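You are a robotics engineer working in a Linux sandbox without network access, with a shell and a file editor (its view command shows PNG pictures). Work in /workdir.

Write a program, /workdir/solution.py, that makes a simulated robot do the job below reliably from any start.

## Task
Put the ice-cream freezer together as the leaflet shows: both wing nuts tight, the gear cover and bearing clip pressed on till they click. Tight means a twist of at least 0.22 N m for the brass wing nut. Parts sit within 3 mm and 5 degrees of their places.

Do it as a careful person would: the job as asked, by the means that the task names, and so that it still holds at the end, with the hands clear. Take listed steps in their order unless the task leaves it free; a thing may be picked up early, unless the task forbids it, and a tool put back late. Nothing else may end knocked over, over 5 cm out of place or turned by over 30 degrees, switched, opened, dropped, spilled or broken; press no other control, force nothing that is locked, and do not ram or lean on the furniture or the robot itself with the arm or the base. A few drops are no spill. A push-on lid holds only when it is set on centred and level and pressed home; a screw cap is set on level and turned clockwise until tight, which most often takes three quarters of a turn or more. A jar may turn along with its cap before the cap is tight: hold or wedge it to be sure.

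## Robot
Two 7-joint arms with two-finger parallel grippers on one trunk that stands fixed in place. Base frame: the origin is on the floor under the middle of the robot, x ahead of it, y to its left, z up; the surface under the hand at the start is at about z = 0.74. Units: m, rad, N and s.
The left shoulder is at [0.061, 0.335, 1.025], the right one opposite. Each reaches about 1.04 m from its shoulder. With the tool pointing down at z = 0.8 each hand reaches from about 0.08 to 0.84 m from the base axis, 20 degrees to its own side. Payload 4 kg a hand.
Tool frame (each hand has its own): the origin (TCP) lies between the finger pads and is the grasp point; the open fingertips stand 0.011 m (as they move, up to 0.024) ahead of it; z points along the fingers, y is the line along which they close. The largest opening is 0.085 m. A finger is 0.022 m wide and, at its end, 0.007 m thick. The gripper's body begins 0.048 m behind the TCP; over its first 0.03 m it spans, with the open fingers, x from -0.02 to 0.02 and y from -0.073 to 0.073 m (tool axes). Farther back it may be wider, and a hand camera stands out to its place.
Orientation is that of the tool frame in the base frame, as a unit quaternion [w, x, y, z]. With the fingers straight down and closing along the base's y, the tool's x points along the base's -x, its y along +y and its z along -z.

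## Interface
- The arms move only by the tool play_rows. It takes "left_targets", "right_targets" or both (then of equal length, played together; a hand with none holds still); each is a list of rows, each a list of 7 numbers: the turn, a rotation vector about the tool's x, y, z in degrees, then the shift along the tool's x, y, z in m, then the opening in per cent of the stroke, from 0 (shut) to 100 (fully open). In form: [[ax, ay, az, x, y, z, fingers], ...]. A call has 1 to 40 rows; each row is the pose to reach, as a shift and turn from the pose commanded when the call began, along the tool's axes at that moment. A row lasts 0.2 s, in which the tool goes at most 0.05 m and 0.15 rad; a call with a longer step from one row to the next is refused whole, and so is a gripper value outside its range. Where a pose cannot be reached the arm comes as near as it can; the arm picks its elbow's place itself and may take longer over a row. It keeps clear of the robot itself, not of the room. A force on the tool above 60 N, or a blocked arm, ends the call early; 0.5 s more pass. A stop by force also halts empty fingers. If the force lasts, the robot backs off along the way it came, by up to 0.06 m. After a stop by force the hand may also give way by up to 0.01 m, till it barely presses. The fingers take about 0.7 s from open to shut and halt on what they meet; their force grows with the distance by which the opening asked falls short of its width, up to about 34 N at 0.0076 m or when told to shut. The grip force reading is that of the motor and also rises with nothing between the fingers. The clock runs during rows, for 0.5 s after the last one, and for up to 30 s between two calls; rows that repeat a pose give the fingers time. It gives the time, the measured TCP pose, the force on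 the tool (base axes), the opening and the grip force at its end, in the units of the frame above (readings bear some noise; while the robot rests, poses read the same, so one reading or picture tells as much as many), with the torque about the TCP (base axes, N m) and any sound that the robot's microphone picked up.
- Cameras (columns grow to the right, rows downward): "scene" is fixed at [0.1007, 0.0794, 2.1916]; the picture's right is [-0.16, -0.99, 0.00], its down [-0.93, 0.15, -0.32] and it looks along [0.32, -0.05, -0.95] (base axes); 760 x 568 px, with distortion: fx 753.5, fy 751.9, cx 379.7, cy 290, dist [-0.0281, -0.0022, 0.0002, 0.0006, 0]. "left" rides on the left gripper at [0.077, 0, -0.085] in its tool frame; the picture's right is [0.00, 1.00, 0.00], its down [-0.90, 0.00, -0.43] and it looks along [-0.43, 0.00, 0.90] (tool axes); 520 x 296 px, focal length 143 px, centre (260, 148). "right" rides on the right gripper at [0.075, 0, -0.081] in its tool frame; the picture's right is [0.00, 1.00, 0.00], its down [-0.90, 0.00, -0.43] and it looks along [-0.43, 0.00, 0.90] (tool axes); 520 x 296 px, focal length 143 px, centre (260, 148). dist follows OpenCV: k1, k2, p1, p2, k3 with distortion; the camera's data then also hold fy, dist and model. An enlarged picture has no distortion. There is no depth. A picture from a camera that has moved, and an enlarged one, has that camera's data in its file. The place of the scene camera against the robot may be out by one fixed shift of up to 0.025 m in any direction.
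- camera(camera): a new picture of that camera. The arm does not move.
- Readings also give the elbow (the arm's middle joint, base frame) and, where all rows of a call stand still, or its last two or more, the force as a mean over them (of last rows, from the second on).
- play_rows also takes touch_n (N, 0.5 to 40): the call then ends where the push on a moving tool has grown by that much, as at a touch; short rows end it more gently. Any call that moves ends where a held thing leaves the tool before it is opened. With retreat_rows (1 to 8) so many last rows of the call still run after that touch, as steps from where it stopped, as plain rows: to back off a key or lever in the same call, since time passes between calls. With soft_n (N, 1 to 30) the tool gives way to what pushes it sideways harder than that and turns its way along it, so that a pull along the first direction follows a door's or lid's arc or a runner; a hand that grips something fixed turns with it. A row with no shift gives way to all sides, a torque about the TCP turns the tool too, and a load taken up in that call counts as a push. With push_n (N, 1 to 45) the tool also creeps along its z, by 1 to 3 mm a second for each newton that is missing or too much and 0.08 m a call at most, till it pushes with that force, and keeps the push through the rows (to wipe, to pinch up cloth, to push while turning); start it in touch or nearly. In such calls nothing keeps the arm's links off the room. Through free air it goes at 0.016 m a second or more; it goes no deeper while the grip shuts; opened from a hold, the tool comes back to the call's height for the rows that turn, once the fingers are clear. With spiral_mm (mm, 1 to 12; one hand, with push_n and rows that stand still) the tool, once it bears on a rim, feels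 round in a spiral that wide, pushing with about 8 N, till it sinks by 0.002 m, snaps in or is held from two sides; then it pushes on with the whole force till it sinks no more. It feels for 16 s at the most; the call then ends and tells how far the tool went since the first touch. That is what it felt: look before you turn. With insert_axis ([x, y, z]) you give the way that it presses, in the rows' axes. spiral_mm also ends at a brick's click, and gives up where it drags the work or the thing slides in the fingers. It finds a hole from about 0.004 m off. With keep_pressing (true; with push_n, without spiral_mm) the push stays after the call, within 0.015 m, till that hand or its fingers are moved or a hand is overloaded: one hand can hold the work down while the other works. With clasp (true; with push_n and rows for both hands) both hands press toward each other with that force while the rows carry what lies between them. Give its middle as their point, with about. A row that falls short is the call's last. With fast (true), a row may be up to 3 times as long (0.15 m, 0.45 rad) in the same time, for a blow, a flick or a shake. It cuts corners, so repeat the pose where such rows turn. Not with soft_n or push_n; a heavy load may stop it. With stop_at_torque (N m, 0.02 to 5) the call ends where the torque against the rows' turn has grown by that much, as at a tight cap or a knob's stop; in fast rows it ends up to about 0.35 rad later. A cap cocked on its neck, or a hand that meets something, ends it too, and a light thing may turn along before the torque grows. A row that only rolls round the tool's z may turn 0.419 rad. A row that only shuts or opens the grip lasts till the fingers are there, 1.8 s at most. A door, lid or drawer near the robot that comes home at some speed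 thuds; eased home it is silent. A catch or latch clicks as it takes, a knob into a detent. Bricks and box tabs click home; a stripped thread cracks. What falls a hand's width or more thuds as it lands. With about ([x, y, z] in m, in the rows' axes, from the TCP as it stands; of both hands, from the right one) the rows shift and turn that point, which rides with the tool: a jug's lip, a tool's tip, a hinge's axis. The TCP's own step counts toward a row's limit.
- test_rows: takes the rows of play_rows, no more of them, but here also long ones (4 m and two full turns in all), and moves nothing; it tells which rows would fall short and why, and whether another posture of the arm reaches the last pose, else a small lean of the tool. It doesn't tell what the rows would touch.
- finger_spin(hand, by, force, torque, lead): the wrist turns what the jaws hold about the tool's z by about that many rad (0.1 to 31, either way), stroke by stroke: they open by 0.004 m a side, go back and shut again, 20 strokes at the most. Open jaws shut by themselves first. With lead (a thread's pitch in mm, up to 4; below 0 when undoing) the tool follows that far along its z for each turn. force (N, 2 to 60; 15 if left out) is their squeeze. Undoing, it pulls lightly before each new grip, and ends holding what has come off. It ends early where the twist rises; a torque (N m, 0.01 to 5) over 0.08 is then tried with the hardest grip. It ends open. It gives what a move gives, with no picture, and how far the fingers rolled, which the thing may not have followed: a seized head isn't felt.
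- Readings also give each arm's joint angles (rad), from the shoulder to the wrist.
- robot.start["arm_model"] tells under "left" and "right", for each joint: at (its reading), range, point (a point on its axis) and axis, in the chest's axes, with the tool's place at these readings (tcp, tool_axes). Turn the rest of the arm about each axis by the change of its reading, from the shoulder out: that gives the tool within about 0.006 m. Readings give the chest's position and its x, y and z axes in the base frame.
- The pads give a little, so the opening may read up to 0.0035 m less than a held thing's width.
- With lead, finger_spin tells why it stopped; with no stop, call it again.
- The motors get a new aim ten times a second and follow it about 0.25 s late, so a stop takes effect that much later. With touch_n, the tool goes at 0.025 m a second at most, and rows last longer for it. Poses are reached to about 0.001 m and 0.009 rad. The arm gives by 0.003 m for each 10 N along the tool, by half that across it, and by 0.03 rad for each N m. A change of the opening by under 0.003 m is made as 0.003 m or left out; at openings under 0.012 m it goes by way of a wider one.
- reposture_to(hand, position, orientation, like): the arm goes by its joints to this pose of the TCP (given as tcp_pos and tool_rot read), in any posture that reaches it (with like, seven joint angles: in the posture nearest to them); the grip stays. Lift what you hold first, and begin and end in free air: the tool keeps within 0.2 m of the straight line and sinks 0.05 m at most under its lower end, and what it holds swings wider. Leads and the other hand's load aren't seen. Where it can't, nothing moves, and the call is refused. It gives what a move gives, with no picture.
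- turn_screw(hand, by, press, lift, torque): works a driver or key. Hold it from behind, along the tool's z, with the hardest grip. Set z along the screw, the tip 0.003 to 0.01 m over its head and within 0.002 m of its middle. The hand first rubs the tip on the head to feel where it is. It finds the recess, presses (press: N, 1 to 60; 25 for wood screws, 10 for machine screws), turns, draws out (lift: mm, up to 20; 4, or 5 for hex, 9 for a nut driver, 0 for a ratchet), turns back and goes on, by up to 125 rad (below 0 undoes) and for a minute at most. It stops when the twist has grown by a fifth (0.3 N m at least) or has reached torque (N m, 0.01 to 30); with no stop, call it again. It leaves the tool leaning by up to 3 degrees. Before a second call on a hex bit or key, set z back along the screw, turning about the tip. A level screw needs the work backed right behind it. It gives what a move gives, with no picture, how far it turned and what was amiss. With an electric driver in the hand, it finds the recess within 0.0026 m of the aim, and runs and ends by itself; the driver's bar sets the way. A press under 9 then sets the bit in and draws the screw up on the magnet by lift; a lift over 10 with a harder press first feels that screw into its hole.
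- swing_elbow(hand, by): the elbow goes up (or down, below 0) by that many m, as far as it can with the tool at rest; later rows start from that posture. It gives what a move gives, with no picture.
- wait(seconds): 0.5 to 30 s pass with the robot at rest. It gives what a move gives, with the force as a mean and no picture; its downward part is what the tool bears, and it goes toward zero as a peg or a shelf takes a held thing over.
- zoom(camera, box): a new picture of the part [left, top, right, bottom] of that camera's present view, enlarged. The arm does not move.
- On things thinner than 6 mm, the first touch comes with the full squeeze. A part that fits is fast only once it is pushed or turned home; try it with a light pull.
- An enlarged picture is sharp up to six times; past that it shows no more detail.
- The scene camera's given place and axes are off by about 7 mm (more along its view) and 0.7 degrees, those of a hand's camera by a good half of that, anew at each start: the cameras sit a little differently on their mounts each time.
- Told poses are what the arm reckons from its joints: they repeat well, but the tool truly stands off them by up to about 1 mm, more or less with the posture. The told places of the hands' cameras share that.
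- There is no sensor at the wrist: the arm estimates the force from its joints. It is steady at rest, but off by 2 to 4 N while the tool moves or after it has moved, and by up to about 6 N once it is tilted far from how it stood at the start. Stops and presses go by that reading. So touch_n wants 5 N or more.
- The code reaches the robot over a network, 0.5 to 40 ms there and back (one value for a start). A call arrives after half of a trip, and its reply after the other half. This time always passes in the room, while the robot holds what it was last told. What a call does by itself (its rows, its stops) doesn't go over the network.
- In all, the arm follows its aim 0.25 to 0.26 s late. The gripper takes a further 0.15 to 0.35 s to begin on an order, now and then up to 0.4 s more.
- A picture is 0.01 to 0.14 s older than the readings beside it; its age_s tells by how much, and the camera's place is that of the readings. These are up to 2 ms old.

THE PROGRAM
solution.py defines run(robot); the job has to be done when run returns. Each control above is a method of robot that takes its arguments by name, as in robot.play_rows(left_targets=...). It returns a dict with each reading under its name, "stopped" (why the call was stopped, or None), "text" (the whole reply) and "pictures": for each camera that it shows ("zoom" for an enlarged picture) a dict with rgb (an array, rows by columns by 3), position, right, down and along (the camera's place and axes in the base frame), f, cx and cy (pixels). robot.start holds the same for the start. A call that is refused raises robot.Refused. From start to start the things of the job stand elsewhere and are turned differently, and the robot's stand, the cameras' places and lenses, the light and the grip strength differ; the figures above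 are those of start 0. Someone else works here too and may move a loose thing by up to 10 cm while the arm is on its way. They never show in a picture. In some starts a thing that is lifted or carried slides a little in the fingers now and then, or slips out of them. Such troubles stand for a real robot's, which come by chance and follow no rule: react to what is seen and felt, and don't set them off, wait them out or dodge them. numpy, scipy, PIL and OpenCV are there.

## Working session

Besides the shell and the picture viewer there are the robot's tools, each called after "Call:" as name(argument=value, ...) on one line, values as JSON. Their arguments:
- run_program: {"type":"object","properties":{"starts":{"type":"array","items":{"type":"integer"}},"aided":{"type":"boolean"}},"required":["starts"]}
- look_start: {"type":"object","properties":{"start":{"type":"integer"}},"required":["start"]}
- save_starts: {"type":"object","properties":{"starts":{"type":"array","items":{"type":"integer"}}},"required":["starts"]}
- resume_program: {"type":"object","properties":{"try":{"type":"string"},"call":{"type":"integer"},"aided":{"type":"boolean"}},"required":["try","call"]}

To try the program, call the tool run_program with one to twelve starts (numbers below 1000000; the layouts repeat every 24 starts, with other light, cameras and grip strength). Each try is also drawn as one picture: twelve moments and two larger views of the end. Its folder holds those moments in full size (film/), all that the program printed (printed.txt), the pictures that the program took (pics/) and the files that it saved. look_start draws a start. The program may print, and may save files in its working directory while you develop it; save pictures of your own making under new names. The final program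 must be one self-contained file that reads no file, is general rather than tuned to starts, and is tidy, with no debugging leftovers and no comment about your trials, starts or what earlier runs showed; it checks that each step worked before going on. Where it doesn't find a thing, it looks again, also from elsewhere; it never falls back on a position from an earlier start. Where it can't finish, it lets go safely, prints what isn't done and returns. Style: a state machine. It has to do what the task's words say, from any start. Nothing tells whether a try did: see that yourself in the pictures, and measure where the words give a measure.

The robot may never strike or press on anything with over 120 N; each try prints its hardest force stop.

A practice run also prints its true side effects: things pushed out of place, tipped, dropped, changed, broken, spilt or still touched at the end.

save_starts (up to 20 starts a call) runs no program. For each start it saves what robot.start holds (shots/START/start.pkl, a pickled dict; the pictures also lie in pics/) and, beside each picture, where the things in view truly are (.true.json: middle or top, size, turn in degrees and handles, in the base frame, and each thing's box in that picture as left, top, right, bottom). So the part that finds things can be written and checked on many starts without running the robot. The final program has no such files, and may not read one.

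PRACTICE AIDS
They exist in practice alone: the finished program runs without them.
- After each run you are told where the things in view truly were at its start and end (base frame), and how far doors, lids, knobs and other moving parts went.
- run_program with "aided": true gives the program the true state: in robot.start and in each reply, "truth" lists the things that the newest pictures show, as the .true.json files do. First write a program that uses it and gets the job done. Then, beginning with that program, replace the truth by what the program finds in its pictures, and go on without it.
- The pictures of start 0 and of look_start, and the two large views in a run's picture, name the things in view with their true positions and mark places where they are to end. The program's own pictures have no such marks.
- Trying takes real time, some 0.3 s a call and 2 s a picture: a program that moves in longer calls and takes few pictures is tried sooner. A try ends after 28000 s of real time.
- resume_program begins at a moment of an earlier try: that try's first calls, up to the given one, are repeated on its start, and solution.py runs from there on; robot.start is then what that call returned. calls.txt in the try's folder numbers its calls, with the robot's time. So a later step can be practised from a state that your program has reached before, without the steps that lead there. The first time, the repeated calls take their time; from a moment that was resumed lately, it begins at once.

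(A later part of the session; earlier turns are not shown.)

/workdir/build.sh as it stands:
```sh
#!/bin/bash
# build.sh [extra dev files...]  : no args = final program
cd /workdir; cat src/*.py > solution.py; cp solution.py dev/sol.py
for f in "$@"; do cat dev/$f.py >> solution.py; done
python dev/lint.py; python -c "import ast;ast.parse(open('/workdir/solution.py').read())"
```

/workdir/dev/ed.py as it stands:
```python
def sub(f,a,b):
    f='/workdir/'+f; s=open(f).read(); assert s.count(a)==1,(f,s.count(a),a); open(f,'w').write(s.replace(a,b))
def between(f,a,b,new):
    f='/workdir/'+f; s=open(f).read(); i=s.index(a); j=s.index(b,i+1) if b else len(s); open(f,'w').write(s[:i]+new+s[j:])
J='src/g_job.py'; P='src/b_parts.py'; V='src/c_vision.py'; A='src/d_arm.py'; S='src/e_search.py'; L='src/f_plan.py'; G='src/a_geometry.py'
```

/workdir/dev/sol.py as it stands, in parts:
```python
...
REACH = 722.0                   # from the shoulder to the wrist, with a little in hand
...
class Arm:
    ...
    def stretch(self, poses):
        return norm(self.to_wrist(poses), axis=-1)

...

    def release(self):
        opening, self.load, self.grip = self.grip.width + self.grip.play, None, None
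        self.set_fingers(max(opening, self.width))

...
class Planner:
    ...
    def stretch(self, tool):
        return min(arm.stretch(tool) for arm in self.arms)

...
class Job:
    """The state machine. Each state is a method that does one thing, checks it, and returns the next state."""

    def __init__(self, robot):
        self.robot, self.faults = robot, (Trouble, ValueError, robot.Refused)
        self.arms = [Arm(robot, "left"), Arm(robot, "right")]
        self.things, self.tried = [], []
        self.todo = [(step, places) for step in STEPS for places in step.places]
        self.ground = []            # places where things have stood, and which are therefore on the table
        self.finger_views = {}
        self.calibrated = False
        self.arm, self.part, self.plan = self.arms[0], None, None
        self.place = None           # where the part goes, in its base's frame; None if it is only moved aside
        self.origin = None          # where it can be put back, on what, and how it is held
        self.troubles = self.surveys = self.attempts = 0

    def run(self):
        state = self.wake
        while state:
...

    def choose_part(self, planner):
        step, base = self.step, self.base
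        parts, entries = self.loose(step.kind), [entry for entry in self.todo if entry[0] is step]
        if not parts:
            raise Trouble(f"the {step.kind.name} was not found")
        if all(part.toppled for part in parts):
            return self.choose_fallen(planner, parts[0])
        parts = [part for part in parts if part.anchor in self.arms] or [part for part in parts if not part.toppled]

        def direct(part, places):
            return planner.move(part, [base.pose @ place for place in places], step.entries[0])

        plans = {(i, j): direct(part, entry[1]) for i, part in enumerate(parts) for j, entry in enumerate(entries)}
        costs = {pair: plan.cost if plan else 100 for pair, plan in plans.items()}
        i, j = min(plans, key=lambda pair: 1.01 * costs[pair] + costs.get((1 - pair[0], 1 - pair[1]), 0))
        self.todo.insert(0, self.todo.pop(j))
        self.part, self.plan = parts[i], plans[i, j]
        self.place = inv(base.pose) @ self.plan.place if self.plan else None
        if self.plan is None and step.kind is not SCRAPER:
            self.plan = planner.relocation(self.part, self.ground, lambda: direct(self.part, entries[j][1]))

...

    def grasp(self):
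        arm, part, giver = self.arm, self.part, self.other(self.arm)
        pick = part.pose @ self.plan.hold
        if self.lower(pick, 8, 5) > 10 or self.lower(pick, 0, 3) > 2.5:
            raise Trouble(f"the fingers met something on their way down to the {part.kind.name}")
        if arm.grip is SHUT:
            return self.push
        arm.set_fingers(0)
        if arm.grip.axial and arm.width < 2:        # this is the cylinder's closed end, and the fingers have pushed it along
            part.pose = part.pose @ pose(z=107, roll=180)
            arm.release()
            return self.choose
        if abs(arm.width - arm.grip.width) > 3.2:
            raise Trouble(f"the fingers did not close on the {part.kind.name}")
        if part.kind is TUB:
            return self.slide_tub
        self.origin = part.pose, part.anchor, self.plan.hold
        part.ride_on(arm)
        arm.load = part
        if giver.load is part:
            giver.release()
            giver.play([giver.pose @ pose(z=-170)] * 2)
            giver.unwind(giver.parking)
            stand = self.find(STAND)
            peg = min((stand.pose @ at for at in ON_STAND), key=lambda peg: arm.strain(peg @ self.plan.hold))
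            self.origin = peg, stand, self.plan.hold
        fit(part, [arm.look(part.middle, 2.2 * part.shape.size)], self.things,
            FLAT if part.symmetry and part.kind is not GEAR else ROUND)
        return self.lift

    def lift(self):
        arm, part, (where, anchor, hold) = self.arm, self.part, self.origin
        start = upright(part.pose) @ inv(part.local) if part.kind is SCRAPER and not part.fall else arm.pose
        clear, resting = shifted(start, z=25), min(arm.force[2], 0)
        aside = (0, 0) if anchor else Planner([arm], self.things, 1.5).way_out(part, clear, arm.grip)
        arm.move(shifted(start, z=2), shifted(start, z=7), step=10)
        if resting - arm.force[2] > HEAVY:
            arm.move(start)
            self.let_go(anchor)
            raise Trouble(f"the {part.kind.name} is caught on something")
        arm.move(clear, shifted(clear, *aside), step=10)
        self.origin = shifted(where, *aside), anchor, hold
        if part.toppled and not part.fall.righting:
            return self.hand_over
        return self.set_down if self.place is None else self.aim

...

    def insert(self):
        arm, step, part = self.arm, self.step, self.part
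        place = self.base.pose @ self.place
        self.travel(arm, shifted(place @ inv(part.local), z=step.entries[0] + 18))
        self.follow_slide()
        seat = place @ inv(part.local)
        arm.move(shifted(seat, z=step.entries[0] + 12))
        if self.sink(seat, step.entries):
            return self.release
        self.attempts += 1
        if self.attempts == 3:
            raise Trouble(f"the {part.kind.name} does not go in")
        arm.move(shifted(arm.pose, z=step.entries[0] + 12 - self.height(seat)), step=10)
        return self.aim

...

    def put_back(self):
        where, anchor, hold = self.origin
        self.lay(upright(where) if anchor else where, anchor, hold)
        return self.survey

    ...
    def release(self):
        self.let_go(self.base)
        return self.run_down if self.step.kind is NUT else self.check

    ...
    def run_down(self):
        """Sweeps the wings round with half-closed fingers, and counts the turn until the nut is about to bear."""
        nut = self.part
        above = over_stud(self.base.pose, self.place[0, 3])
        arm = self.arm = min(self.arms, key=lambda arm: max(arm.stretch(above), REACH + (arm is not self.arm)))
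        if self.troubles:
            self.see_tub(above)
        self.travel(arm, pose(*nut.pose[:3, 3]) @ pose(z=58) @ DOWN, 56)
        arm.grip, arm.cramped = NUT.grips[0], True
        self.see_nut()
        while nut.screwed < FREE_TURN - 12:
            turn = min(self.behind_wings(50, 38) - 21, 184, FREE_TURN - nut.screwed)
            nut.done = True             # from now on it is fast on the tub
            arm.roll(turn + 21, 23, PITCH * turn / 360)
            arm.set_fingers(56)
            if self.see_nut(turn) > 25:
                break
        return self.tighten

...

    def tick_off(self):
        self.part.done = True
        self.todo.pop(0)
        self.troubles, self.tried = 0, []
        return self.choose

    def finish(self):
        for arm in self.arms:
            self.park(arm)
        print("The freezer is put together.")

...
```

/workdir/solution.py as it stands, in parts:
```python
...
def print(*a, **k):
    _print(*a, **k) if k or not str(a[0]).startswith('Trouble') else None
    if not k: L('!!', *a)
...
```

```bash
cd /workdir; sed -n 26,115p src/a_geometry.py; sed -n 137,151p src/a_geometry.py; sed -n 175,212p src/a_geometry.py; cat src/b_parts.py
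```

```text
# ---------------------------------------------------------------------------------------------------------- geometry

def rigid(rotation, position):
    matrix = np.eye(4)
    matrix[:3, :3], matrix[:3, 3] = rotation, position
    return matrix


def pose(x=0.0, y=0.0, z=0.0, yaw=0.0, pitch=0.0, roll=0.0):
    return rigid(Rotation.from_euler("ZYX", [yaw, pitch, roll], degrees=True).as_matrix(), (x, y, z))


def twist(change):
    """The pose made by a shift (first three numbers) and a rotation vector (last three)."""
    return rigid(Rotation.from_rotvec(change[3:], degrees=True).as_matrix(), change[:3])


def turn_of(matrix):
    return Rotation.from_matrix(matrix[:3, :3]).as_rotvec(degrees=True)


def shifted(matrix, x=0.0, y=0.0, z=0.0):
    return rigid(np.eye(3), (x, y, z)) @ matrix


def apply(matrix, points):
    return np.asarray(points, float) @ matrix[:3, :3].T + matrix[:3, 3]


def yaw_of(matrix):
    return np.degrees(np.arctan2(matrix[..., 1, 0], matrix[..., 0, 0]))


def upright(matrix):
    return pose(*matrix[:3, 3], yaw=yaw_of(matrix))


def angle_between(a, b):
    return np.degrees(np.arccos(np.clip((a * b).sum(-1) / (norm(a, axis=-1) * norm(b, axis=-1)), -1, 1)))


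def wrap(angle, period=360.0):
    return (angle + period / 2) % period - period / 2


def unit(vectors):
    return vectors / (norm(vectors, axis=-1, keepdims=True) + 1e-12)


def along_lines(starts, ends, spacing=1.5, most=30):
    """Points spread along straight lines, with the direction of the line at each."""
    points, tangents = [], []
    for a, b in zip(np.asarray(starts, float), np.asarray(ends, float)):
        count = int(np.clip(norm(b - a) / spacing, 1, most))
        points.append(a + np.outer((np.arange(count) + 1) / (count + 1), b - a))
        tangents.append(np.tile(unit(b - a), (count, 1)))
    return np.concatenate(points), np.concatenate(tangents)


def along_circle(radius, z):
    angles = np.linspace(0, 2 * np.pi, int(np.clip(4 * radius, 20, 120)), endpoint=False)
    cos, sin = np.cos(angles), np.sin(angles)
    return np.c_[radius * cos, radius * sin, np.full(len(cos), z)], np.c_[-sin, cos, 0 * cos]


def joined(pairs):
    return tuple(np.concatenate(column) for column in zip(*pairs))


def spread(low, high, spacing=5.0):
    return np.linspace(low, high, int(np.ceil(abs(high - low) / spacing)) + 1)


class Prism:
    """A convex outline drawn out from z0 to z1, in the frame `at` of its part."""

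    def __init__(self, outline, z0, z1, colour=None, at=np.eye(4), drawn=True):
        outline = np.array(outline, float)
        hull = ConvexHull(outline)
        self.outline, self.z0, self.z1 = outline[hull.vertices], z0, z1
        self.colour, self.at, self.drawn = colour, at, drawn
        self.normals = np.r_[np.c_[hull.equations[:, :2], np.zeros(len(hull.equations))], [[0, 0, 1], [0, 0, -1]]]
        self.offsets = np.r_[-hull.equations[:, 2], z1, -z0]
        self.corners = np.array([(x, y, z) for z in (z0, z1) for x, y in self.outline])

    @cached_property
    def frame_lines(self):
        low, high = np.split(self.corners, 2)
        return along_lines(np.r_[low, high, low], np.r_[np.roll(low, 1, 0), np.roll(high, 1, 0), high])

def box(x0, x1, y0, y1, z0, z1, colour=None, **options):
    return Prism(list(product((x0, x1), (y0, y1))), z0, z1, colour, **options)


class Tube:
    """A cylinder about the z axis of the frame `at`, hollow if it has a bore."""

    def __init__(self, radius, z0, z1, colour=None, bore=0.0, at=np.eye(4), drawn=True):
        self.radius, self.bore, self.z0, self.z1 = radius, bore, z0, z1
        self.colour, self.at, self.drawn = colour, at, drawn

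    @cached_property
    def rims(self):
        return joined(along_circle(r, z) for r in (self.radius, self.bore) if r for z in (self.z0, self.z1))

        least, *outer = (norm(points[:, :2] + ray[:, :2] * t[:, None], axis=1) for t in (nearest, first, last))
        return (last > first) & (least < self.radius + margin) & (np.maximum(*outer) > self.bore - margin)


def circle(radius, z, x=0.0, y=0.0):
    points, tangents = along_circle(radius, z)
    return points + (x, y, 0), tangents


def square(half, z, x=0.0):
    corners = np.array([(x + half, half, z), (x - half, half, z), (x - half, -half, z), (x + half, -half, z)])
    return along_lines(corners, np.roll(corners, 1, 0), 1.0)


class Shape:
    """Solids, and marks: further edges that show in a picture."""

    def __init__(self, solids, marks=()):
        self.solids, self.marks = solids, list(marks)
        self.into = [inv(solid.at) for solid in solids]

    @cached_property
    def points(self):
        return np.concatenate([apply(solid.at, solid.skin()) for solid in self.solids])

    @cached_property
    def middle(self):
        return (self.points.min(0) + self.points.max(0)) / 2

    @cached_property
    def size(self):
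        return norm(self.points - self.middle, axis=1).max()

    def resting(self, where):
        """The pose, shifted so that the shape stands on the level z = 0 and is centred over the origin."""
        points = apply(where, self.points)
        return shifted(where, *-(points.min(0) + points.max(0))[:2] / 2, -points[:, 2].min())



# ------------------------------------------------------------------------------------------------------------- parts

STUD = 99.1             # the studs' distance from the tub's axis
BEARING = 97.0          # the outer bearing's distance from the frame's axis
NUT_ON, NUT_HOME = 167.0, 159.3     # a nut's height where it meets the thread, and where it bears on the frame
PITCH = 1.25
FREE_TURN = 2150.0      # how far a nut runs down its thread before it begins to bear
HALF_TURN = pose(yaw=180)
ALONG_X = pose(pitch=90)
UPRIGHT_XZ = pose(roll=90)


def both_sides(make):
    return [item for at in (np.eye(4), HALF_TURN) for item in make(at)]


def ends_shape(half_width, x0, x1, z):
    """The studs, and the outline of something flat about each of them."""
    corners = np.array([(x0, half_width, z), (x1, half_width, z), (x1, -half_width, z), (x0, -half_width, z)])
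    return Shape(both_sides(lambda at: [Tube(3.9, 125, 175, "steel", at=at @ pose(STUD))]),
                 both_sides(lambda at: [along_lines(apply(at, corners[:3]), apply(at, corners[1:]))]))


def tub_shape():
    solids = [Tube(87.8, 0, 125, "wood", 78.1, drawn=False), Tube(80, 0, 12, "wood", drawn=False)]
    solids += both_sides(lambda at: [box(87, 115.6, -16.7, 16.7, 100, 125, "steel", at=at, drawn=False)])
    return Shape(solids + EARS.solids, [circle(87.8, 125), circle(78.1, 125), circle(53, 22)] + EARS.marks)


def dasher_shape():
    solids = [box(-41, 41, -5, 5, 0, 4.5, "steel"), box(-5, 5, -41, 41, 0, 4.5, "steel"), Tube(6, 4.5, 134, "steel"),
              box(-4, 4, -4, 4, 134, 158.3, "steel"), box(-27, 27, -5.6, 5.6, 85.5, 91.5, "steel")]
    solids += both_sides(lambda at: [box(18, 24, -3, 3, 91.5, 106.8, "steel", at=at)] + [
        box(-1.2, 1.2, 0, 35, -7.5, 7.5, "steel", at=at @ pose(z=z, pitch=25)) for z in (28, 60)])
    return Shape(solids, [square(2.5, 160), square(1.8, 108, 21), square(1.8, 108, -21)])


def frame_shape():
    solids = [box(-114, 114, -14.8, 14.8, 0, 8.3, "blue"), Tube(33, 0, 40, "blue", 30), Tube(33, 0, 8, "blue", drawn=False),
              box(-8, 8, 31, 88, 0, 8.4, "blue")]
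    solids += both_sides(lambda at: [box(31, 71.6, -5.8, 5.8, 8.3, 18, "blue", at=at)])
    for y0, y1 in ((38, 48), (88, 106)):
        solids += [box(-11.8, 11.8, y0, y1, 0, 23.6, "blue"), box(5.3, 11.8, y0, y1, 23.6, 36, "blue"),
                   box(-11.8, -5.3, y0, y1, 23.6, 36, "blue")]
    return Shape(solids, [circle(4.55, 8.3, STUD), circle(4.55, 8.3, -STUD), circle(7, 8)])


def nut_shape():
    wing = [(10.2, 0.9), (21, 12.8), (20.4, 21.4), (14.5, 21.4), (6, 11.3)]
    wings = both_sides(lambda at: [Prism(wing, -1.75, 1.75, "brass", at @ UPRIGHT_XZ)])
    return Shape([Tube(10, 0, 10.2, "brass")] + wings, [circle(8, 12.1), circle(4.4, 12.1)])


def crank_shape():
    return Shape([Tube(8, -17.2, 17.2, "steel", at=ALONG_X), Tube(5, -38, 51.4, "steel", at=ALONG_X),
                  Tube(10.8, -46, -38, "brass", at=ALONG_X), box(51.4, 56.4, -61, 7, -6.3, 6.3, "steel"),
                  Tube(10.5, 59.6, 108.8, "red", at=pose(y=-54.2) @ ALONG_X)])


@dataclass(eq=False)
class Grip:
    """A way to hold a part: the fingertips' middle and the hand's headings, in the part's frame."""
    tips: tuple
    headings: tuple
    width: float
    play: float = 16.0          # how much wider the fingers stand before they close
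    lean: float = 30.0
    cost: float = 0.0
    toe: float = 0.0            # how far a leaning hand may move aside, to bring its lower corner to the part
    axial: bool = False         # whether the hand comes in along its fingers, instead of straight down
    roll: float = 0.0           # how far the whole grip is turned about the part's x


@dataclass(eq=False)
class Fall:
    """A way in which a dropped part can come to lie. Its grips are in the level frame, whose x runs along the part."""
    rest: np.ndarray
    grips: list = ()            # if there are none, the usual grips serve, and it is put in as it lies
    righting: tuple = ()        # the turns about the level y that help it to its feet; if none, it changes hands


@dataclass(eq=False)
class Kind:
    name: str
    shape: Shape
    count: int = 1
    symmetry: int = 1           # how often the part looks the same in a full turn; 0 if it is round
    grips: list = field(default_factory=list)
    rest: np.ndarray = field(default_factory=lambda: np.eye(4))     # how it lies on the table at the start
    falls: list = field(default_factory=list)

    @property
    def lies(self):
        """The ways in which it can lie on the table; None stands for the way in which it lies at the start."""
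        return self.falls if self is SCRAPER else [None, *self.falls]


ALL_ROUND = tuple(range(0, 360, 15))
ACROSS_Y, ACROSS_X = (0, 180), (90, 270)
SHUT = Grip((0, 0, 3), ALL_ROUND, 0, 0, 45)     # the fingers as they push something over the table


def wall_grips(radius, z, width, play):
    return [Grip(tuple(apply(pose(yaw=a), (radius, 0, z))), (a + 90, a - 90), width, play) for a in ALL_ROUND]


# What shows how the tub is turned: at first, with the spacers on, and with the frame on.
EARS = ends_shape(16.7, 90, 115.6, 125)
POSTS = Shape(EARS.solids, [circle(16, 151, STUD), circle(16, 151, -STUD)])
BRIDGE = ends_shape(14.8, 50, 114, 159.3)

TUB = Kind("tub", tub_shape(), symmetry=2,
           grips=wall_grips(83, 92, 11, 20) + [Grip((x, 0, 117), ACROSS_Y, 33.4, 9, 10, 2) for x in (103, -103)])
CAN = Kind("cream cylinder", Shape([Tube(46, 0, 125, "steel", 43), Tube(46, 0, 3, "steel", drawn=False)]), symmetry=0,
           grips=wall_grips(44, 99, 4, 17))
DASHER = Kind("dasher", dasher_shape(), symmetry=2, grips=[Grip((0, 0, 112), ALL_ROUND, 12)])
STAND = Kind("drying stand", Shape([box(-50, 50, -35, 35, 0, 10, "wood"), box(-8, 8, -8, 8, 10, 86, "wood"),
                                    box(-36, 36, -5.6, 5.6, 86, 92, "wood")]
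                                   + both_sides(lambda at: [box(28, 34, -3, 3, 92, 107, "wood", at=at)])), symmetry=2)
SCRAPER = Kind("scraper", Shape([Tube(7.5, -18, 0, "steel"), box(7, 19.4, -2.9, 2.9, -91.5, 0, "steel")],
                                [square(3.3, 0)]), count=2,
               grips=[Grip(tuple(apply(pose(yaw=a), (1 if abs(a) < 10 else -4, 0, -13))), (a, a + 180), 14, 9,
                           cost=abs(a) / 10) for a in (0, -5, 5, -12, 12, -25, 25)])
LID = Kind("lid", Shape([Tube(48, 6, 10, "steel"), Tube(13.9, 10, 20, "steel", 6.7), Tube(42, 0, 6, "steel", drawn=False)]),
           symmetry=0, grips=[Grip((0, 0, 11.5), ALL_ROUND, 27, lean=30, toe=5)])
SPACER = Kind("spacer", Shape([Tube(16, 0, 26, "black", 5.8)]), count=2, symmetry=0,
              grips=[Grip((0, 0, 6), ALL_ROUND, 31)])
FRAME = Kind("gear frame", frame_shape(),
             grips=[Grip((0, 0, 20), (a + 90, a - 90), 65, cost=abs(a) / 10) for a in range(-45, 46, 15)])
NUT = Kind("wing nut", nut_shape(), count=2, symmetry=2,
           grips=[Grip((0, 0, 5), ACROSS_X, 42, 14, 40),
                  Grip((0, 0, 2), tuple(a + b for a in ACROSS_Y for b in (-20, 0, 20)), 19.5, 12, 40, 2, toe=6)])
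GEAR = Kind("crown gear", Shape([Tube(26, 0, 5.7, "brass"), Tube(8.9, 5.7, 22, "brass")], [square(4.6, 22)]), symmetry=4,
            grips=[Grip((0, 0, 10.5), ALL_ROUND, 17, 9, lean=35, toe=5)])
CRANK = Kind("crank", crank_shape(), grips=[Grip((0, 0, -6), ACROSS_Y, 16, roll=a) for a in (0, -90, 180)],
             rest=pose(z=9.8, pitch=2, roll=-5.8))
COVER = Kind("gear cover", Shape([Tube(36.5, 0, 8.5, "blue"), Tube(33.5, 8.5, 10.5, "blue"), Tube(8.9, 16, 27.2, "brass"),
                                  Tube(20, 10.5, 14.5, "blue", drawn=False)], [circle(7, 29.3)]),
             symmetry=0, grips=[Grip((0, 0, 16.5), ALL_ROUND, 17.5, lean=35, toe=5)])
CLIP = Kind("bearing clip", Shape([box(-15.8, 15.8, -8.85, 8.85, 12.6, 19.7, "black")] + both_sides(
    lambda at: [box(12.5, 15.8, -8.85, 8.85, 0, 12.6, "black", at=at)])), symmetry=2,
            grips=[Grip((0, 0, 6), ACROSS_X, 32, 14, 45, toe=3), Grip((0, 0, 6), ACROSS_Y, 17.7, 14, 45, 2)])

ON_STAND = [at @ pose(31, z=110.4, pitch=4) for at in (np.eye(4), HALF_TURN)]


def tipped(kind, pitch, spin, righting, *grips):
    """A part that is turned about its axis by `spin` and then tipped over by `pitch`."""
    return Fall(kind.shape.resting(pose(pitch=pitch) @ pose(yaw=spin)), grips, righting)


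def across(width, x=0.0, y=0.0, z=1.5, **options):
    return Grip((x, y, z), ACROSS_Y, width, 14, 45, **options)


def endwise(width, y=0.0):
    return Grip((0, y, 1.5), ACROSS_X, width, 14, 45)


CAN.falls = [tipped(CAN, 90, 0, (-80,), *(across(7, 49, y, 25, axial=True) for y in (42, -42)))]
DASHER.falls = [tipped(DASHER, pitch, spin, (-80,), across(12, 46, z=5)) for pitch, spin in ((96, 45), (96, -45), (99, 0))]
SCRAPER.falls = [Fall(pose(z=z, pitch=pitch) @ pose(yaw=spin) @ pose(-x, z=66),
                      [Grip((along, 0, 1.5), (heading,), width, 14, cost=abs(along) / 10 + 2 * (heading == 0))
                       for along, heading in product((0, 12, -12), ACROSS_Y)])
                 for z, pitch, spin, x, width in ((4.3, -90, 104, 13.2, 13), (4.3, -90, -104, 13.2, 13),
                                                  (5, -78.8, 0, 7, 5.8), (0, -90, 180, 19.4, 5.8))]
SPACER.falls = [tipped(SPACER, 90, 0, (-70, 70), across(31, z=4), endwise(25))]
NUT.falls = [tipped(NUT, 90, 90, (-70,), across(42, 5, toe=7)), tipped(NUT, 121, 90, (-85,), across(42, 7, toe=7)),
             tipped(NUT, 180, 90, (-30, 30), across(42, toe=7), endwise(19.5))]
CRANK.falls = [Fall(pose(z=9.8, pitch=2, roll=185.8)),
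               Fall(pose(z=8.7, yaw=90, pitch=2, roll=-90), [Grip((0, 0, 5), ACROSS_X, 16, 8)], (-18, 18))]
CLIP.falls = [tipped(CLIP, 90, 90, (-70,), across(32, 1), endwise(19.7, 10), endwise(19.7, -10)),
              tipped(CLIP, 90, 0, (-70,), across(17.7, 6, z=6), endwise(19.7)),
              tipped(CLIP, 180, 90, (-70, 70), across(32), endwise(17.7))]


@dataclass(eq=False)
class Step:
    """One step of the leaflet. Places and spots are in the frame of the part that takes the new one."""
    kind: Kind
    base: Kind
    places: list                # each place is a list of poses that are all right
    entries: tuple              # the heights above its place at which the part begins to fit into something
    spots: tuple = ()           # where to look at the base; if empty, at the entry of the place
    window: float = 60.0
    rests: tuple = ()           # how the part may settle once it is let go, if not just as it was placed
    clicks: bool = False        # whether it has to be pressed home from there
    asides: dict = field(default_factory=dict)      # how far the part keeps aside at an entry, along its own x


def turned(place, yaws):
    return [place @ pose(yaw=a) for a in yaws]


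def on_studs(z, yaws):
    return [turned(pose(x, z=z), yaws) for x in (STUD, -STUD)]


HANDLE_DOWN = pose(0, 67, 29, yaw=90, roll=90)
STEPS = [
    Step(CAN, TUB, [turned(pose(z=12), ALL_ROUND)], (12,), [(0, 0, 23)], 190),
    Step(DASHER, CAN, [turned(pose(z=4), ACROSS_Y)], (122,), [(0, 0, 125)], 120),
    Step(SCRAPER, DASHER, [[at @ pose(21.4, z=109.7)] for at in (np.eye(4), HALF_TURN)], (105, 75, 15), [(0, 0, 108)], 80,
         asides={105: -4, 75: 2.5}),        # the blade keeps in from the cylinder's rim, and out from the crossbar
    Step(LID, CAN, [turned(pose(z=119), ALL_ROUND)], (35, 6), [(0, 0, 125)], 120),
    Step(SPACER, TUB, on_studs(125, ALL_ROUND), (50, 33)),
    Step(FRAME, TUB, [[pose(z=151)]], (24, 7), [(STUD, 0, 175), (-STUD, 0, 175)],
         rests=(pose(z=151), pose(z=153.7, roll=-10))),
    Step(NUT, TUB, on_studs(NUT_ON, ALL_ROUND), (8,)),
    Step(GEAR, DASHER, [turned(pose(z=143), range(0, 360, 90))], (17,), [(0, 0, 160)], 45),
    Step(CRANK, FRAME, [[HANDLE_DOWN @ pose(roll=a) for a in (-90, 0, 90)]], (10,), [(0, 60, 36)], 130,
         rests=(HANDLE_DOWN,)),
    Step(COVER, FRAME, [turned(pose(z=37), ALL_ROUND)], (3,), [(0, 0, 40)], 100, clicks=True),
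    Step(CLIP, FRAME, [turned(pose(0, BEARING, 25.3), ACROSS_Y)], (11,), [(0, BEARING, 36)], 60, clicks=True),
]


class Thing:
    """A part in the room. It rides on its anchor, which is another thing, an arm or nothing."""

    def __init__(self, kind, where, anchor=None, fall=None):
        self.kind, self.shape, self.anchor, self.local = kind, kind.shape, anchor, None
        self.fall, self.done, self.screwed = fall, False, 0.0
        self.pose = where

    @property
    def rest(self):
        """How it lies in its level frame."""
        return np.eye(4) if isinstance(self.anchor, Thing) else (self.fall or self.kind).rest

    @property
    def symmetry(self):
        return 1 if self.fall else self.kind.symmetry

    @property
    def toppled(self):
        """Whether it has to be righted before it can be put in."""
        return bool(self.fall and self.fall.grips)

    @property
    def pose(self):
        return self.local if self.anchor is None else self.anchor.pose @ self.local

    @pose.setter
    def pose(self, where):
        self.local = where if self.anchor is None else inv(self.anchor.pose) @ where

    def ride_on(self, anchor):
        where = self.pose
        self.anchor = anchor
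        self.pose = where

    @property
    def middle(self):
        return apply(self.pose, self.shape.middle)

    @property
    def points(self):
        return apply(self.pose, self.shape.points)


# -------------------------------------------------------------------------------------------------------------- hand

STROKE = 85.0
DOWN = pose(roll=180)           # the tool points down, with its camera on the +x side
CAMERA = np.array([77.0, 0.0, -85.0])


def advance(width):
    """How far the fingers have moved ahead on closing to this width."""
    return np.sqrt(57.15 ** 2 - (width / 2 - 6.28) ** 2) - 44.2


@lru_cache(maxsize=None)
def hand_shape(width, closing_to=None, with_wrist=False):
    half, tip = width / 2, 11 + advance(width)
    end = tip if closing_to is None else 11 + advance(closing_to)
    inner = [(half + 1, tip - 38), (half + 13, tip - 38), (38, -66), (38, -105), (7, -105), (7, -48)]
    outer = [(half + 13, tip - 41), (half + 33, tip - 49), (63 + width / 8, -66 - width / 4), (56, -78 - width / 5),
             (30, -80)]
    across = pose(yaw=90, roll=90)
    solids = both_sides(lambda at: [box(-11.3, 11.3, half, half + 7, tip - 38, end, at=at),
                                    box(-7.5, 7.5, half + 7, half + 13, tip - 38, end - 7, at=at),
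                                    Prism(inner, -19.5, 19.5, at=at @ across), Prism(outer, -13.5, 13.5, at=at @ across)])
    solids.append(box(-19.5, 19.5, -7, 7, -105, -48))
    if with_wrist:
        solids += [Tube(40, -150, -103), Tube(48, -330, -150), box(-55, 0, -18, 18, -121, -84),
                   box(35, 100, -18, 18, -125, -76), box(0, 80, -50, 50, -200, -124)]
    return Shape(solids)


def finger_edges(width):
    """The edges of the finger pads as the hand's own camera sees them, in the tool frame."""
    half, ahead, starts, ends = width / 2, advance(width), [], []
    for side in (1, -1):
        corners = [(12.6, side * (half + y), ahead + z) for y, z in ((0.74, -28.2), (0.74, 5.1), (5.8, 5.1), (5.8, -28.2))]
        starts += corners + [(-10.5, side * half, ahead - 24), (-7, side * half, ahead + 10.2)]
        ends += corners[1:] + corners[:1] + [(-10.5, side * half, ahead + 7), (7, side * half, ahead + 10.2)]
    return along_lines(starts, ends, 1.0)
```

```bash
cd /workdir; cat src/c_vision.py src/e_search.py
```

```text
# ------------------------------------------------------------------------------------------------------------ vision

FLAT = (4, 4, 0, 0, 0, 6)       # how far a fit may go in x, y, z and about them: a part that stands on something
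ROUND = (4, 4, 0, 0, 0, 0)      # the same for a round part
COARSE, FINE = (4, 3, 2, 1.4, 1, 0.7, 0.5, 0.35), (1.5, 1, 0.7, 0.5, 0.35, 0.25)


class View:
    """A picture from a hand camera, with the pose and the opening of the hand at that moment."""

    def __init__(self, picture, arm, tool):
        self.rgb, self.focal = picture["rgb"], picture["f"]
        self.centre = np.array([picture["cx"], picture["cy"]]) - 0.5
        self.arm, self.tool, self.width = arm, tool, arm.width

    @cached_property
    def soft(self):
        return cv2.GaussianBlur(16 * np.sqrt(self.rgb.astype(np.float32) + 4), (0, 0), 0.7)

    @property
    def camera(self):
        return self.tool @ self.arm.mount

    def pixels(self, in_camera):
        return in_camera[..., :2] / np.maximum(in_camera[..., 2:], 1.0) * self.focal + self.centre

    def project(self, points):
        return self.pixels(apply(inv(self.camera), points))

    def shows(self, points, others=()):
        """Which of the points lie in the picture and are hidden neither by the hand nor by the other things."""
        pixels, eye = self.project(points), self.camera[:3, 3]
        seen = (pixels > 3).all(1) & (pixels < np.array(self.rgb.shape[1::-1]) - 4).all(1)
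        if not seen.any():
            return seen
        middle = points[seen].mean(0)
        reach, ray = norm(points[seen] - middle, axis=1).max(), unit(eye - middle)
        screens = [(hand_shape(round(self.width)), self.tool, 1.0)]
        screens += [(thing.shape, thing.pose, -0.15) for thing in others
                    if norm(np.cross(thing.middle - middle, ray)) < reach + thing.shape.size]
        for shape, where, margin in screens:
            into = inv(where)
            seen[seen] = ~shape.hides(apply(into, points[seen]), apply(into, eye), margin)
        return seen

    def steps_across(self, pixels, normals, length):
        """The changes of colour met on short lines through the pixels: how far along, and how marked they are."""
        offsets = np.arange(-length, length + 0.01, 0.5)
        profile = 0
        for aside in (-1.5, 0, 1.5):
            grid = (pixels + aside * normals[:, ::-1] * (-1, 1))[:, None] + normals[:, None] * offsets[:, None]
            profile = profile + cv2.remap(self.soft, grid.astype(np.float32), None, cv2.INTER_CUBIC,
                                          borderMode=cv2.BORDER_REPLICATE) / 3
        slope = norm(profile[:, 2:] - profile[:, :-2], axis=2)
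        before, here, after = slope[:, :-2], slope[:, 1:-1], slope[:, 2:]
        where = offsets[2:-2] + 0.25 * (before - after) / np.minimum(before - 2 * here + after, -1e-6)
        weight = np.where((here > before) & (here >= after) & (here > 3), (here / (here + 15)) ** 2, 0)
        best = np.argsort(-weight, axis=1)[:, :6]
        return np.take_along_axis(where, best, 1), np.take_along_axis(weight, best, 1)


def edge_terms(view, where, points, tangents, blur):
    """Compares model edges with a picture, in units of the blur (mm) that is allowed for.

    Gives the steps of colour near each point, their weights, and how the point moves across its edge when the model
    (first six columns) or the camera (last six) is shifted and turned.
    """
    into = inv(view.camera) @ where
    seen = apply(into, points)
    pixels = view.pixels(seen)
    normals = unit(view.pixels(seen + 0.1 * tangents @ into[:3, :3].T) - pixels)[:, ::-1] * (-1, 1)
    scale = max(0.6, blur * view.focal / np.median(seen[:, 2]))
    offsets, weights = view.steps_across(pixels, normals, max(3.0, 3 * scale))
    pull = np.c_[normals, -(normals * seen[:, :2]).sum(1) / seen[:, 2]] * view.focal / seen[:, 2:]
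    local = pull @ into[:3, :3]
    motion = np.c_[local, np.radians(np.cross(points, local)), -pull, -np.radians(np.cross(seen, pull))]
    return offsets / scale, weights, motion / scale


def thing_terms(thing, views, others, blur, inside=np.eye(4)):
    """The edge terms of a thing, for changes in a frame in which the thing has the pose `inside`."""
    terms, frame = [], thing.pose @ inv(inside)
    for view in views:
        points, tangents = thing.shape.edges(apply(inv(thing.pose), view.camera[:3, 3]))
        seen = view.shows(apply(thing.pose, points), [other for other in others if other is not thing])
        if seen.any():
            terms.append(edge_terms(view, frame, apply(inside, points[seen]), tangents[seen] @ inside[:3, :3].T, blur))
    return terms


def edges_shown(thing, views, others):
    return sum(len(term[0]) for term in thing_terms(thing, views, others, 1))


def solve(terms, freedom, gone):
    """The change that best lays the model edges on the steps of colour, and the share of the edges that find one."""
    offsets, weights, motion = joined(terms)
    free = np.flatnonzero(freedom)
    motion, stiffness = motion[:, free], 1 / np.asarray(freedom, float)[free] ** 2
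    change = np.zeros(len(freedom))
    for _ in range(8):
        claim = weights * np.exp(-0.5 * (offsets - (motion @ change[free])[:, None]) ** 2)
        total = claim.sum(1)
        aim, trust = (claim * offsets).sum(1) / (total + 1e-12), total / (total + 0.1)
        change[free] = np.linalg.solve((motion.T * trust) @ motion + np.diag(stiffness),
                                       motion.T @ (trust * aim) - stiffness * gone[free])
    return change, trust.mean()


def fit(thing, views, others, freedom=FLAT, blurs=FINE, about=None):
    """Moves a thing to where the pictures show it. Gives the share of its edges that were found.

    The freedom is counted in the frame `about`, or else in the level frame on which the thing rests.
    """
    gone, share, inside = np.zeros(6), 0.0, thing.rest if about is None else inv(about) @ thing.pose
    for blur in blurs:
        terms = thing_terms(thing, views, others, blur, inside)
        if sum(len(term[0]) for term in terms) < 15:
            return 0.0
        change, share = solve(terms, freedom, gone)
        thing.pose = thing.pose @ inv(inside) @ twist(change) @ inside
        gone += change
    return share


def best_fit(thing, guesses, views, others, freedom=FLAT, blurs=COARSE, about=None):
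    """Fits a thing from each of the poses, with a wide and a narrow catch, and keeps the best. Gives its share."""
    results = []
    for guess, first in product(guesses, {0, max(len(blurs) - 5, 0)}):
        thing.pose = guess
        results.append((fit(thing, views, others, freedom, blurs[first:], about), thing.pose))
    share, thing.pose = max(results, key=lambda result: result[0])
    return share


def fit_mount(arm, finger_views, blurs, thing=None, views=()):
    """Finds how a camera sits on its hand, from the fingers and from a thing seen with the wrist turned."""
    freedom, gone, share = np.r_[np.multiply(FLAT, thing is not None), 8, 8, 8, 0.7, 0.7, 0.7], np.zeros(12), 0.0
    for blur in blurs:
        terms = thing_terms(thing, views, (), blur) if views else []
        for view in finger_views:
            points, tangents = finger_edges(view.width)
            pixels = view.project(apply(view.tool, points))
            seen = (pixels > 3).all(1) & (pixels < np.array(view.rgb.shape[1::-1]) - 4).all(1)
            offsets, weights, motion = edge_terms(view, view.tool, points[seen], tangents[seen], blur)
            terms.append((offsets, weights, motion * np.repeat((0, 1), 6)))
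        change, share = solve(terms, freedom, gone)
        arm.mount = arm.mount @ twist(change[6:])
        if thing is not None:
            thing.pose = thing.pose @ twist(change[:6])
        gone += change
    return share


# ------------------------------------------------------------------------------------------------------------ search

# The hues of each material, in shade and in glare: log(red / green) and log(blue / green), less those of the table.
HUES = [("table", (0, 0)), ("steel", (0.14, 0.2)), ("blue", (-0.3, 0.6)), ("wood", (0.42, -0.25)), ("wood", (0.24, -0.07)),
        ("brass", (0.2, -0.6)), ("red", (1.0, 0.1))]
MATERIALS = ["table", "steel", "blue", "wood", "brass", "red", "black"]
FOUND = 0.43                    # the share of its edges that a thing must show in the overview
CELL = 2.0
MAP_X, MAP_Y = np.arange(330, 980, CELL), np.arange(-680, 760, CELL)


def draw_hull(image, pixels, value):
    cv2.fillConvexPoly(image, cv2.convexHull(np.clip(np.round(pixels), -9999, 9999).astype(np.int32)), value)


def materials_in(view):
    """For each pixel, which of the materials it may show."""
    tones = np.log(cv2.GaussianBlur(view.rgb.astype(np.float32), (0, 0), 0.8) + 8)
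    tones = np.dstack([tones[..., 0] - tones[..., 1], tones[..., 2] - tones[..., 1], tones[..., 1]])
    green = (tones[..., 0] < -0.01) & (tones[..., 1] < -0.08) & (tones[..., 1] > -0.45)
    tones -= np.median(tones[green], axis=0) if green.any() else 0
    nearest = np.argmin([norm(tones[..., :2] - np.float32(hue), axis=2) for _, hue in HUES], axis=0)
    shown = {name: np.array([name == other for other, _ in HUES])[nearest] for name in MATERIALS}
    shown["black"] = shown["steel"] & (tones[..., 2] < -0.45)
    return np.dstack([shown[name] for name in MATERIALS]).astype(np.float32)


def template(things, level):
    """How things look from above, with a margin of table: offsets in cells, heights, materials and weights."""
    half = 110
    heights, materials = np.zeros((2, 2 * half + 1, 2 * half + 1), np.float32)
    clouds = [(apply(inv(level) @ thing.pose @ solid.at, solid.skin()), solid.colour)
              for thing in things for solid in thing.shape.solids]
    for cloud, colour in sorted(clouds, key=lambda pair: pair[0][:, 2].max()):
        draw_hull(heights, cloud[:, 1::-1] / CELL + half, cloud[:, 2].max())
        draw_hull(materials, cloud[:, 1::-1] / CELL + half, MATERIALS.index(colour))
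    distance, nearest = distance_transform_edt(heights == 0, return_indices=True)
    cells = np.argwhere((distance == 0) | (distance > 1) & (distance < 4.5))
    materials = materials[tuple(cells.T)].astype(int)
    shares = np.sqrt(np.bincount(materials))
    shares[0] = shares[1:].sum()
    weights = (shares / shares.sum())[materials] / np.bincount(materials)[materials]
    return cells - half, 8 * np.round(heights[tuple(nearest)][tuple(cells.T)] / 8), materials, weights


class Search:
    """Finds parts on the table: the pictures are laid over each other at the heights of a part's top faces."""

    def __init__(self, views, known):
        self.views, self.known = views, []
        self.materials = [materials_in(view) for view in views]
        self.open = [np.ones(view.rgb.shape[:2], np.float32) for view in views]
        for view, mask in zip(views, self.open):
            for solid in hand_shape(round(view.width)).solids:
                draw_hull(mask, view.project(apply(view.tool @ solid.at, solid.corners)), 0)
        for thing in known:
            self.add(thing)

    def add(self, thing):
        self.known.append(thing)
        for view, mask in zip(self.views, self.open):
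            for solid in thing.shape.solids:
                draw_hull(mask, view.project(apply(thing.pose @ solid.at, solid.skin())), 0)

    def layer(self, height, material):
        """A map of how surely the material is seen at that height over the table."""
        total = np.zeros((len(MAP_X), len(MAP_Y), 2), np.float32)
        cell_to_room = np.array([[0, CELL, MAP_X[0]], [CELL, 0, MAP_Y[0]], [0, 0, TABLE + height], [0, 0, 1]])
        for view, materials, mask in zip(self.views, self.materials, self.open):
            lens = np.array([[view.focal, 0, view.centre[0]], [0, view.focal, view.centre[1]], [0, 0, 1]])
            x, y, z = view.camera[:3, 3]
            steep = np.outer(*(np.exp(-(offset / (z - TABLE - height) / 0.35) ** 2) for offset in (MAP_X - x, MAP_Y - y)))
            total += steep[..., None] * cv2.warpPerspective(
                np.dstack([materials[..., material] * mask, mask]), lens @ inv(view.camera)[:3] @ cell_to_room,
                total.shape[1::-1], flags=cv2.INTER_LINEAR | cv2.WARP_INVERSE_MAP)
        return total[..., 0] / (total[..., 1] + 0.002)

    def likely_places(self, thing, riders, count=5):
        """The best matches for a thing and what rides on it, as pairs of score and pose."""
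        cells, heights, materials, weights = template([thing, *riders], thing.pose @ inv(thing.rest))
        layers = {key: self.layer(*key) for key in set(zip(heights, materials))}
        symmetry = 1 if any(rider.kind is FRAME for rider in riders) else thing.symmetry
        yaws = np.arange(0, 360 / symmetry, np.clip(300 / thing.shape.size, 4, 15)) if symmetry else [0]
        half, scores = int(norm(cells, axis=1).max()) + 1, []
        for yaw in yaws:
            spots = np.round(cells @ pose(yaw=yaw)[:2, :2].T).astype(int) + half
            inner = outer = 0
            for (height, material), layer in layers.items():
                chosen = (heights == height) & (materials == material)
                kernel = np.zeros((2 * half + 1, 2 * half + 1), np.float32)
                np.add.at(kernel, tuple(spots[chosen].T), 2 * weights[chosen])
                match = cv2.filter2D(layer, -1, kernel, borderType=cv2.BORDER_CONSTANT)
                inner, outer = (inner + match, outer) if material else (inner, outer + match)
            scores.append(inner * outer)
        best, turn, places = np.max(scores, axis=0), np.argmax(scores, axis=0), []
        for _ in range(count):
            i, j = np.unravel_index(best.argmax(), best.shape)
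            places.append((best[i, j], pose(MAP_X[i], MAP_Y[j], TABLE, yaw=yaws[turn[i, j]]) @ thing.rest))
            cv2.circle(best, (int(j), int(i)), max(10, half // 2), 0, -1)
        return places

    def best_views(self, thing):
        shown = {view: view.shows(thing.points[::20], [other for other in self.known if other is not thing]).mean()
                 for view in self.views}
        seeing = [view for view in self.views if shown[view] > 0.6 * max(shown.values())]
        return sorted(seeing, key=lambda view: norm(view.camera[:2, 3] - thing.middle[:2]))[:3]

    def refit(self, thing, riders=()):
        return best_fit(thing, [thing.pose], self.best_views(thing), [*self.known, *riders], FLAT, COARSE[1:-1])

    def locate(self, thing, riders=()):
        """Moves the thing to its best match on the table and gives its share; zero if no match is good enough."""
        places, (best, share, found) = self.likely_places(thing, riders), (0.3, 0.0, thing.pose)
        for offsets in ((0,), (-7, 7)):
            for (score, where), x, y in product(places, offsets, offsets):
                thing.pose = shifted(where, x, y)
                if 0.8 * np.sqrt(score) > best and (seen := self.refit(thing, riders)) > max(FOUND, best / np.sqrt(score)):
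                    best, share, found = seen * np.sqrt(score), seen, thing.pose
            if share:
                break
        thing.pose = found
        return share
```

```bash
cd /workdir; python3 - <<'E'
import sys; sys.path.insert(0,'dev')
from ed import *
sub(J, '''    """The state machine. Each state is a method that does one thing, checks it, and returns the next state."""
''', '''    """The state machine. Each state is a method that does one thing, checks it, and returns the next state.

    Start:          wake > survey > calibrate > choose
    Each part:      choose > approach > grasp > lift > aim > insert > release > check (> press) > tick_off > choose
    A wing nut:     release > run_down > tighten > tick_off
    Making ready:   grasp > push or slide_tub;  lift > set_down or hand_over
    On trouble:     recover (> put_back) > survey > choose
    End:            finish or give_up
    """
''')
sub(J, '''    def choose_part(self, planner):
''', '''    def choose_part(self, planner):
        """Picks the part that the leaflet asks for, to put it in; or to move it first, if no one grip will do."""
''')
sub(J, '''    def grasp(self):
''', '''    def grasp(self):
        """Closes the fingers on the part, and checks the hold by their opening and by a picture."""
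''')
sub(J, '''    def lift(self):
''', '''    def lift(self):
        """Lifts the part clear, unless it feels caught."""
''')
sub(J, '''    def insert(self):
''', '''    def insert(self):
        """Looks how the part hangs in the fingers, and lowers it into its place. If it does not go in, aims anew."""
''')
sub(J, '''    def put_back(self):
''', '''    def put_back(self):
        """Puts the held part back where it was taken from."""
''')
sub(J, '''        arm = self.arm = min(self.arms, key=lambda arm: max(arm.stretch(above), REACH + (arm is not self.arm)))
''', '''        if self.arm.stretch(above) > REACH + 1:
            self.arm = min(self.arms, key=lambda arm: arm.stretch(above))
        arm = self.arm
''')
sub(J, '''    def tick_off(self):
''', '''    def tick_off(self):
        """Counts the part as in place."""
''')
sub(J, '''    def finish(self):
''', '''    def finish(self):
        """Takes the hands clear."""
''')
sub(J, '''    def release(self):
''', '''    def release(self):
        """Lets go of the part in its place."""
''')
E
python3 - <<'E'
# the rewritten choice of arm for a nut gives the same result as the former one
import itertools,numpy as np
R=722.0; bad=0
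for a,b in itertools.product(np.arange(700,745,0.37),np.arange(700.1,745,0.41)):
    s={'own':a,'other':b}
    old=min(s,key=lambda k:max(s[k],R+(k!='own'))); new='own' if a<=R+1 else min(s,key=s.get)
    bad+=old!=new
print('differences',bad)
E
./build.sh; cmp solution.py dev/sol.py && echo plain; wc solution.py; grep -n "print(\|open(\|pickle\|truth\|import " solution.py; grep -n -i "start \?[0-9]\|trial\|try [0-9]\|debug\|TODO:" solution.py; cp -r src /tmp/src_038; cp solution.py /tmp/solution_038.py
```

```text
differences 0
unused local edges eye
plain
  2007  12408 102240 solution.py
7:from contextlib import suppress
8:from dataclasses import dataclass, field, replace
9:from functools import cached_property, lru_cache
10:from itertools import product
12:import cv2
13:import numpy as np
14:from numpy.linalg import inv, norm
15:from scipy.ndimage import distance_transform_edt
16:from scipy.spatial import ConvexHull, KDTree
17:from scipy.spatial.transform import Rotation
1318:                print(f"Trouble: {trouble}")
1971:        print("The freezer is put together.")
2003:        print("Not done: " + ", ".join(step.kind.name for step, _ in self.todo))
1554:        if not self.todo:
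```

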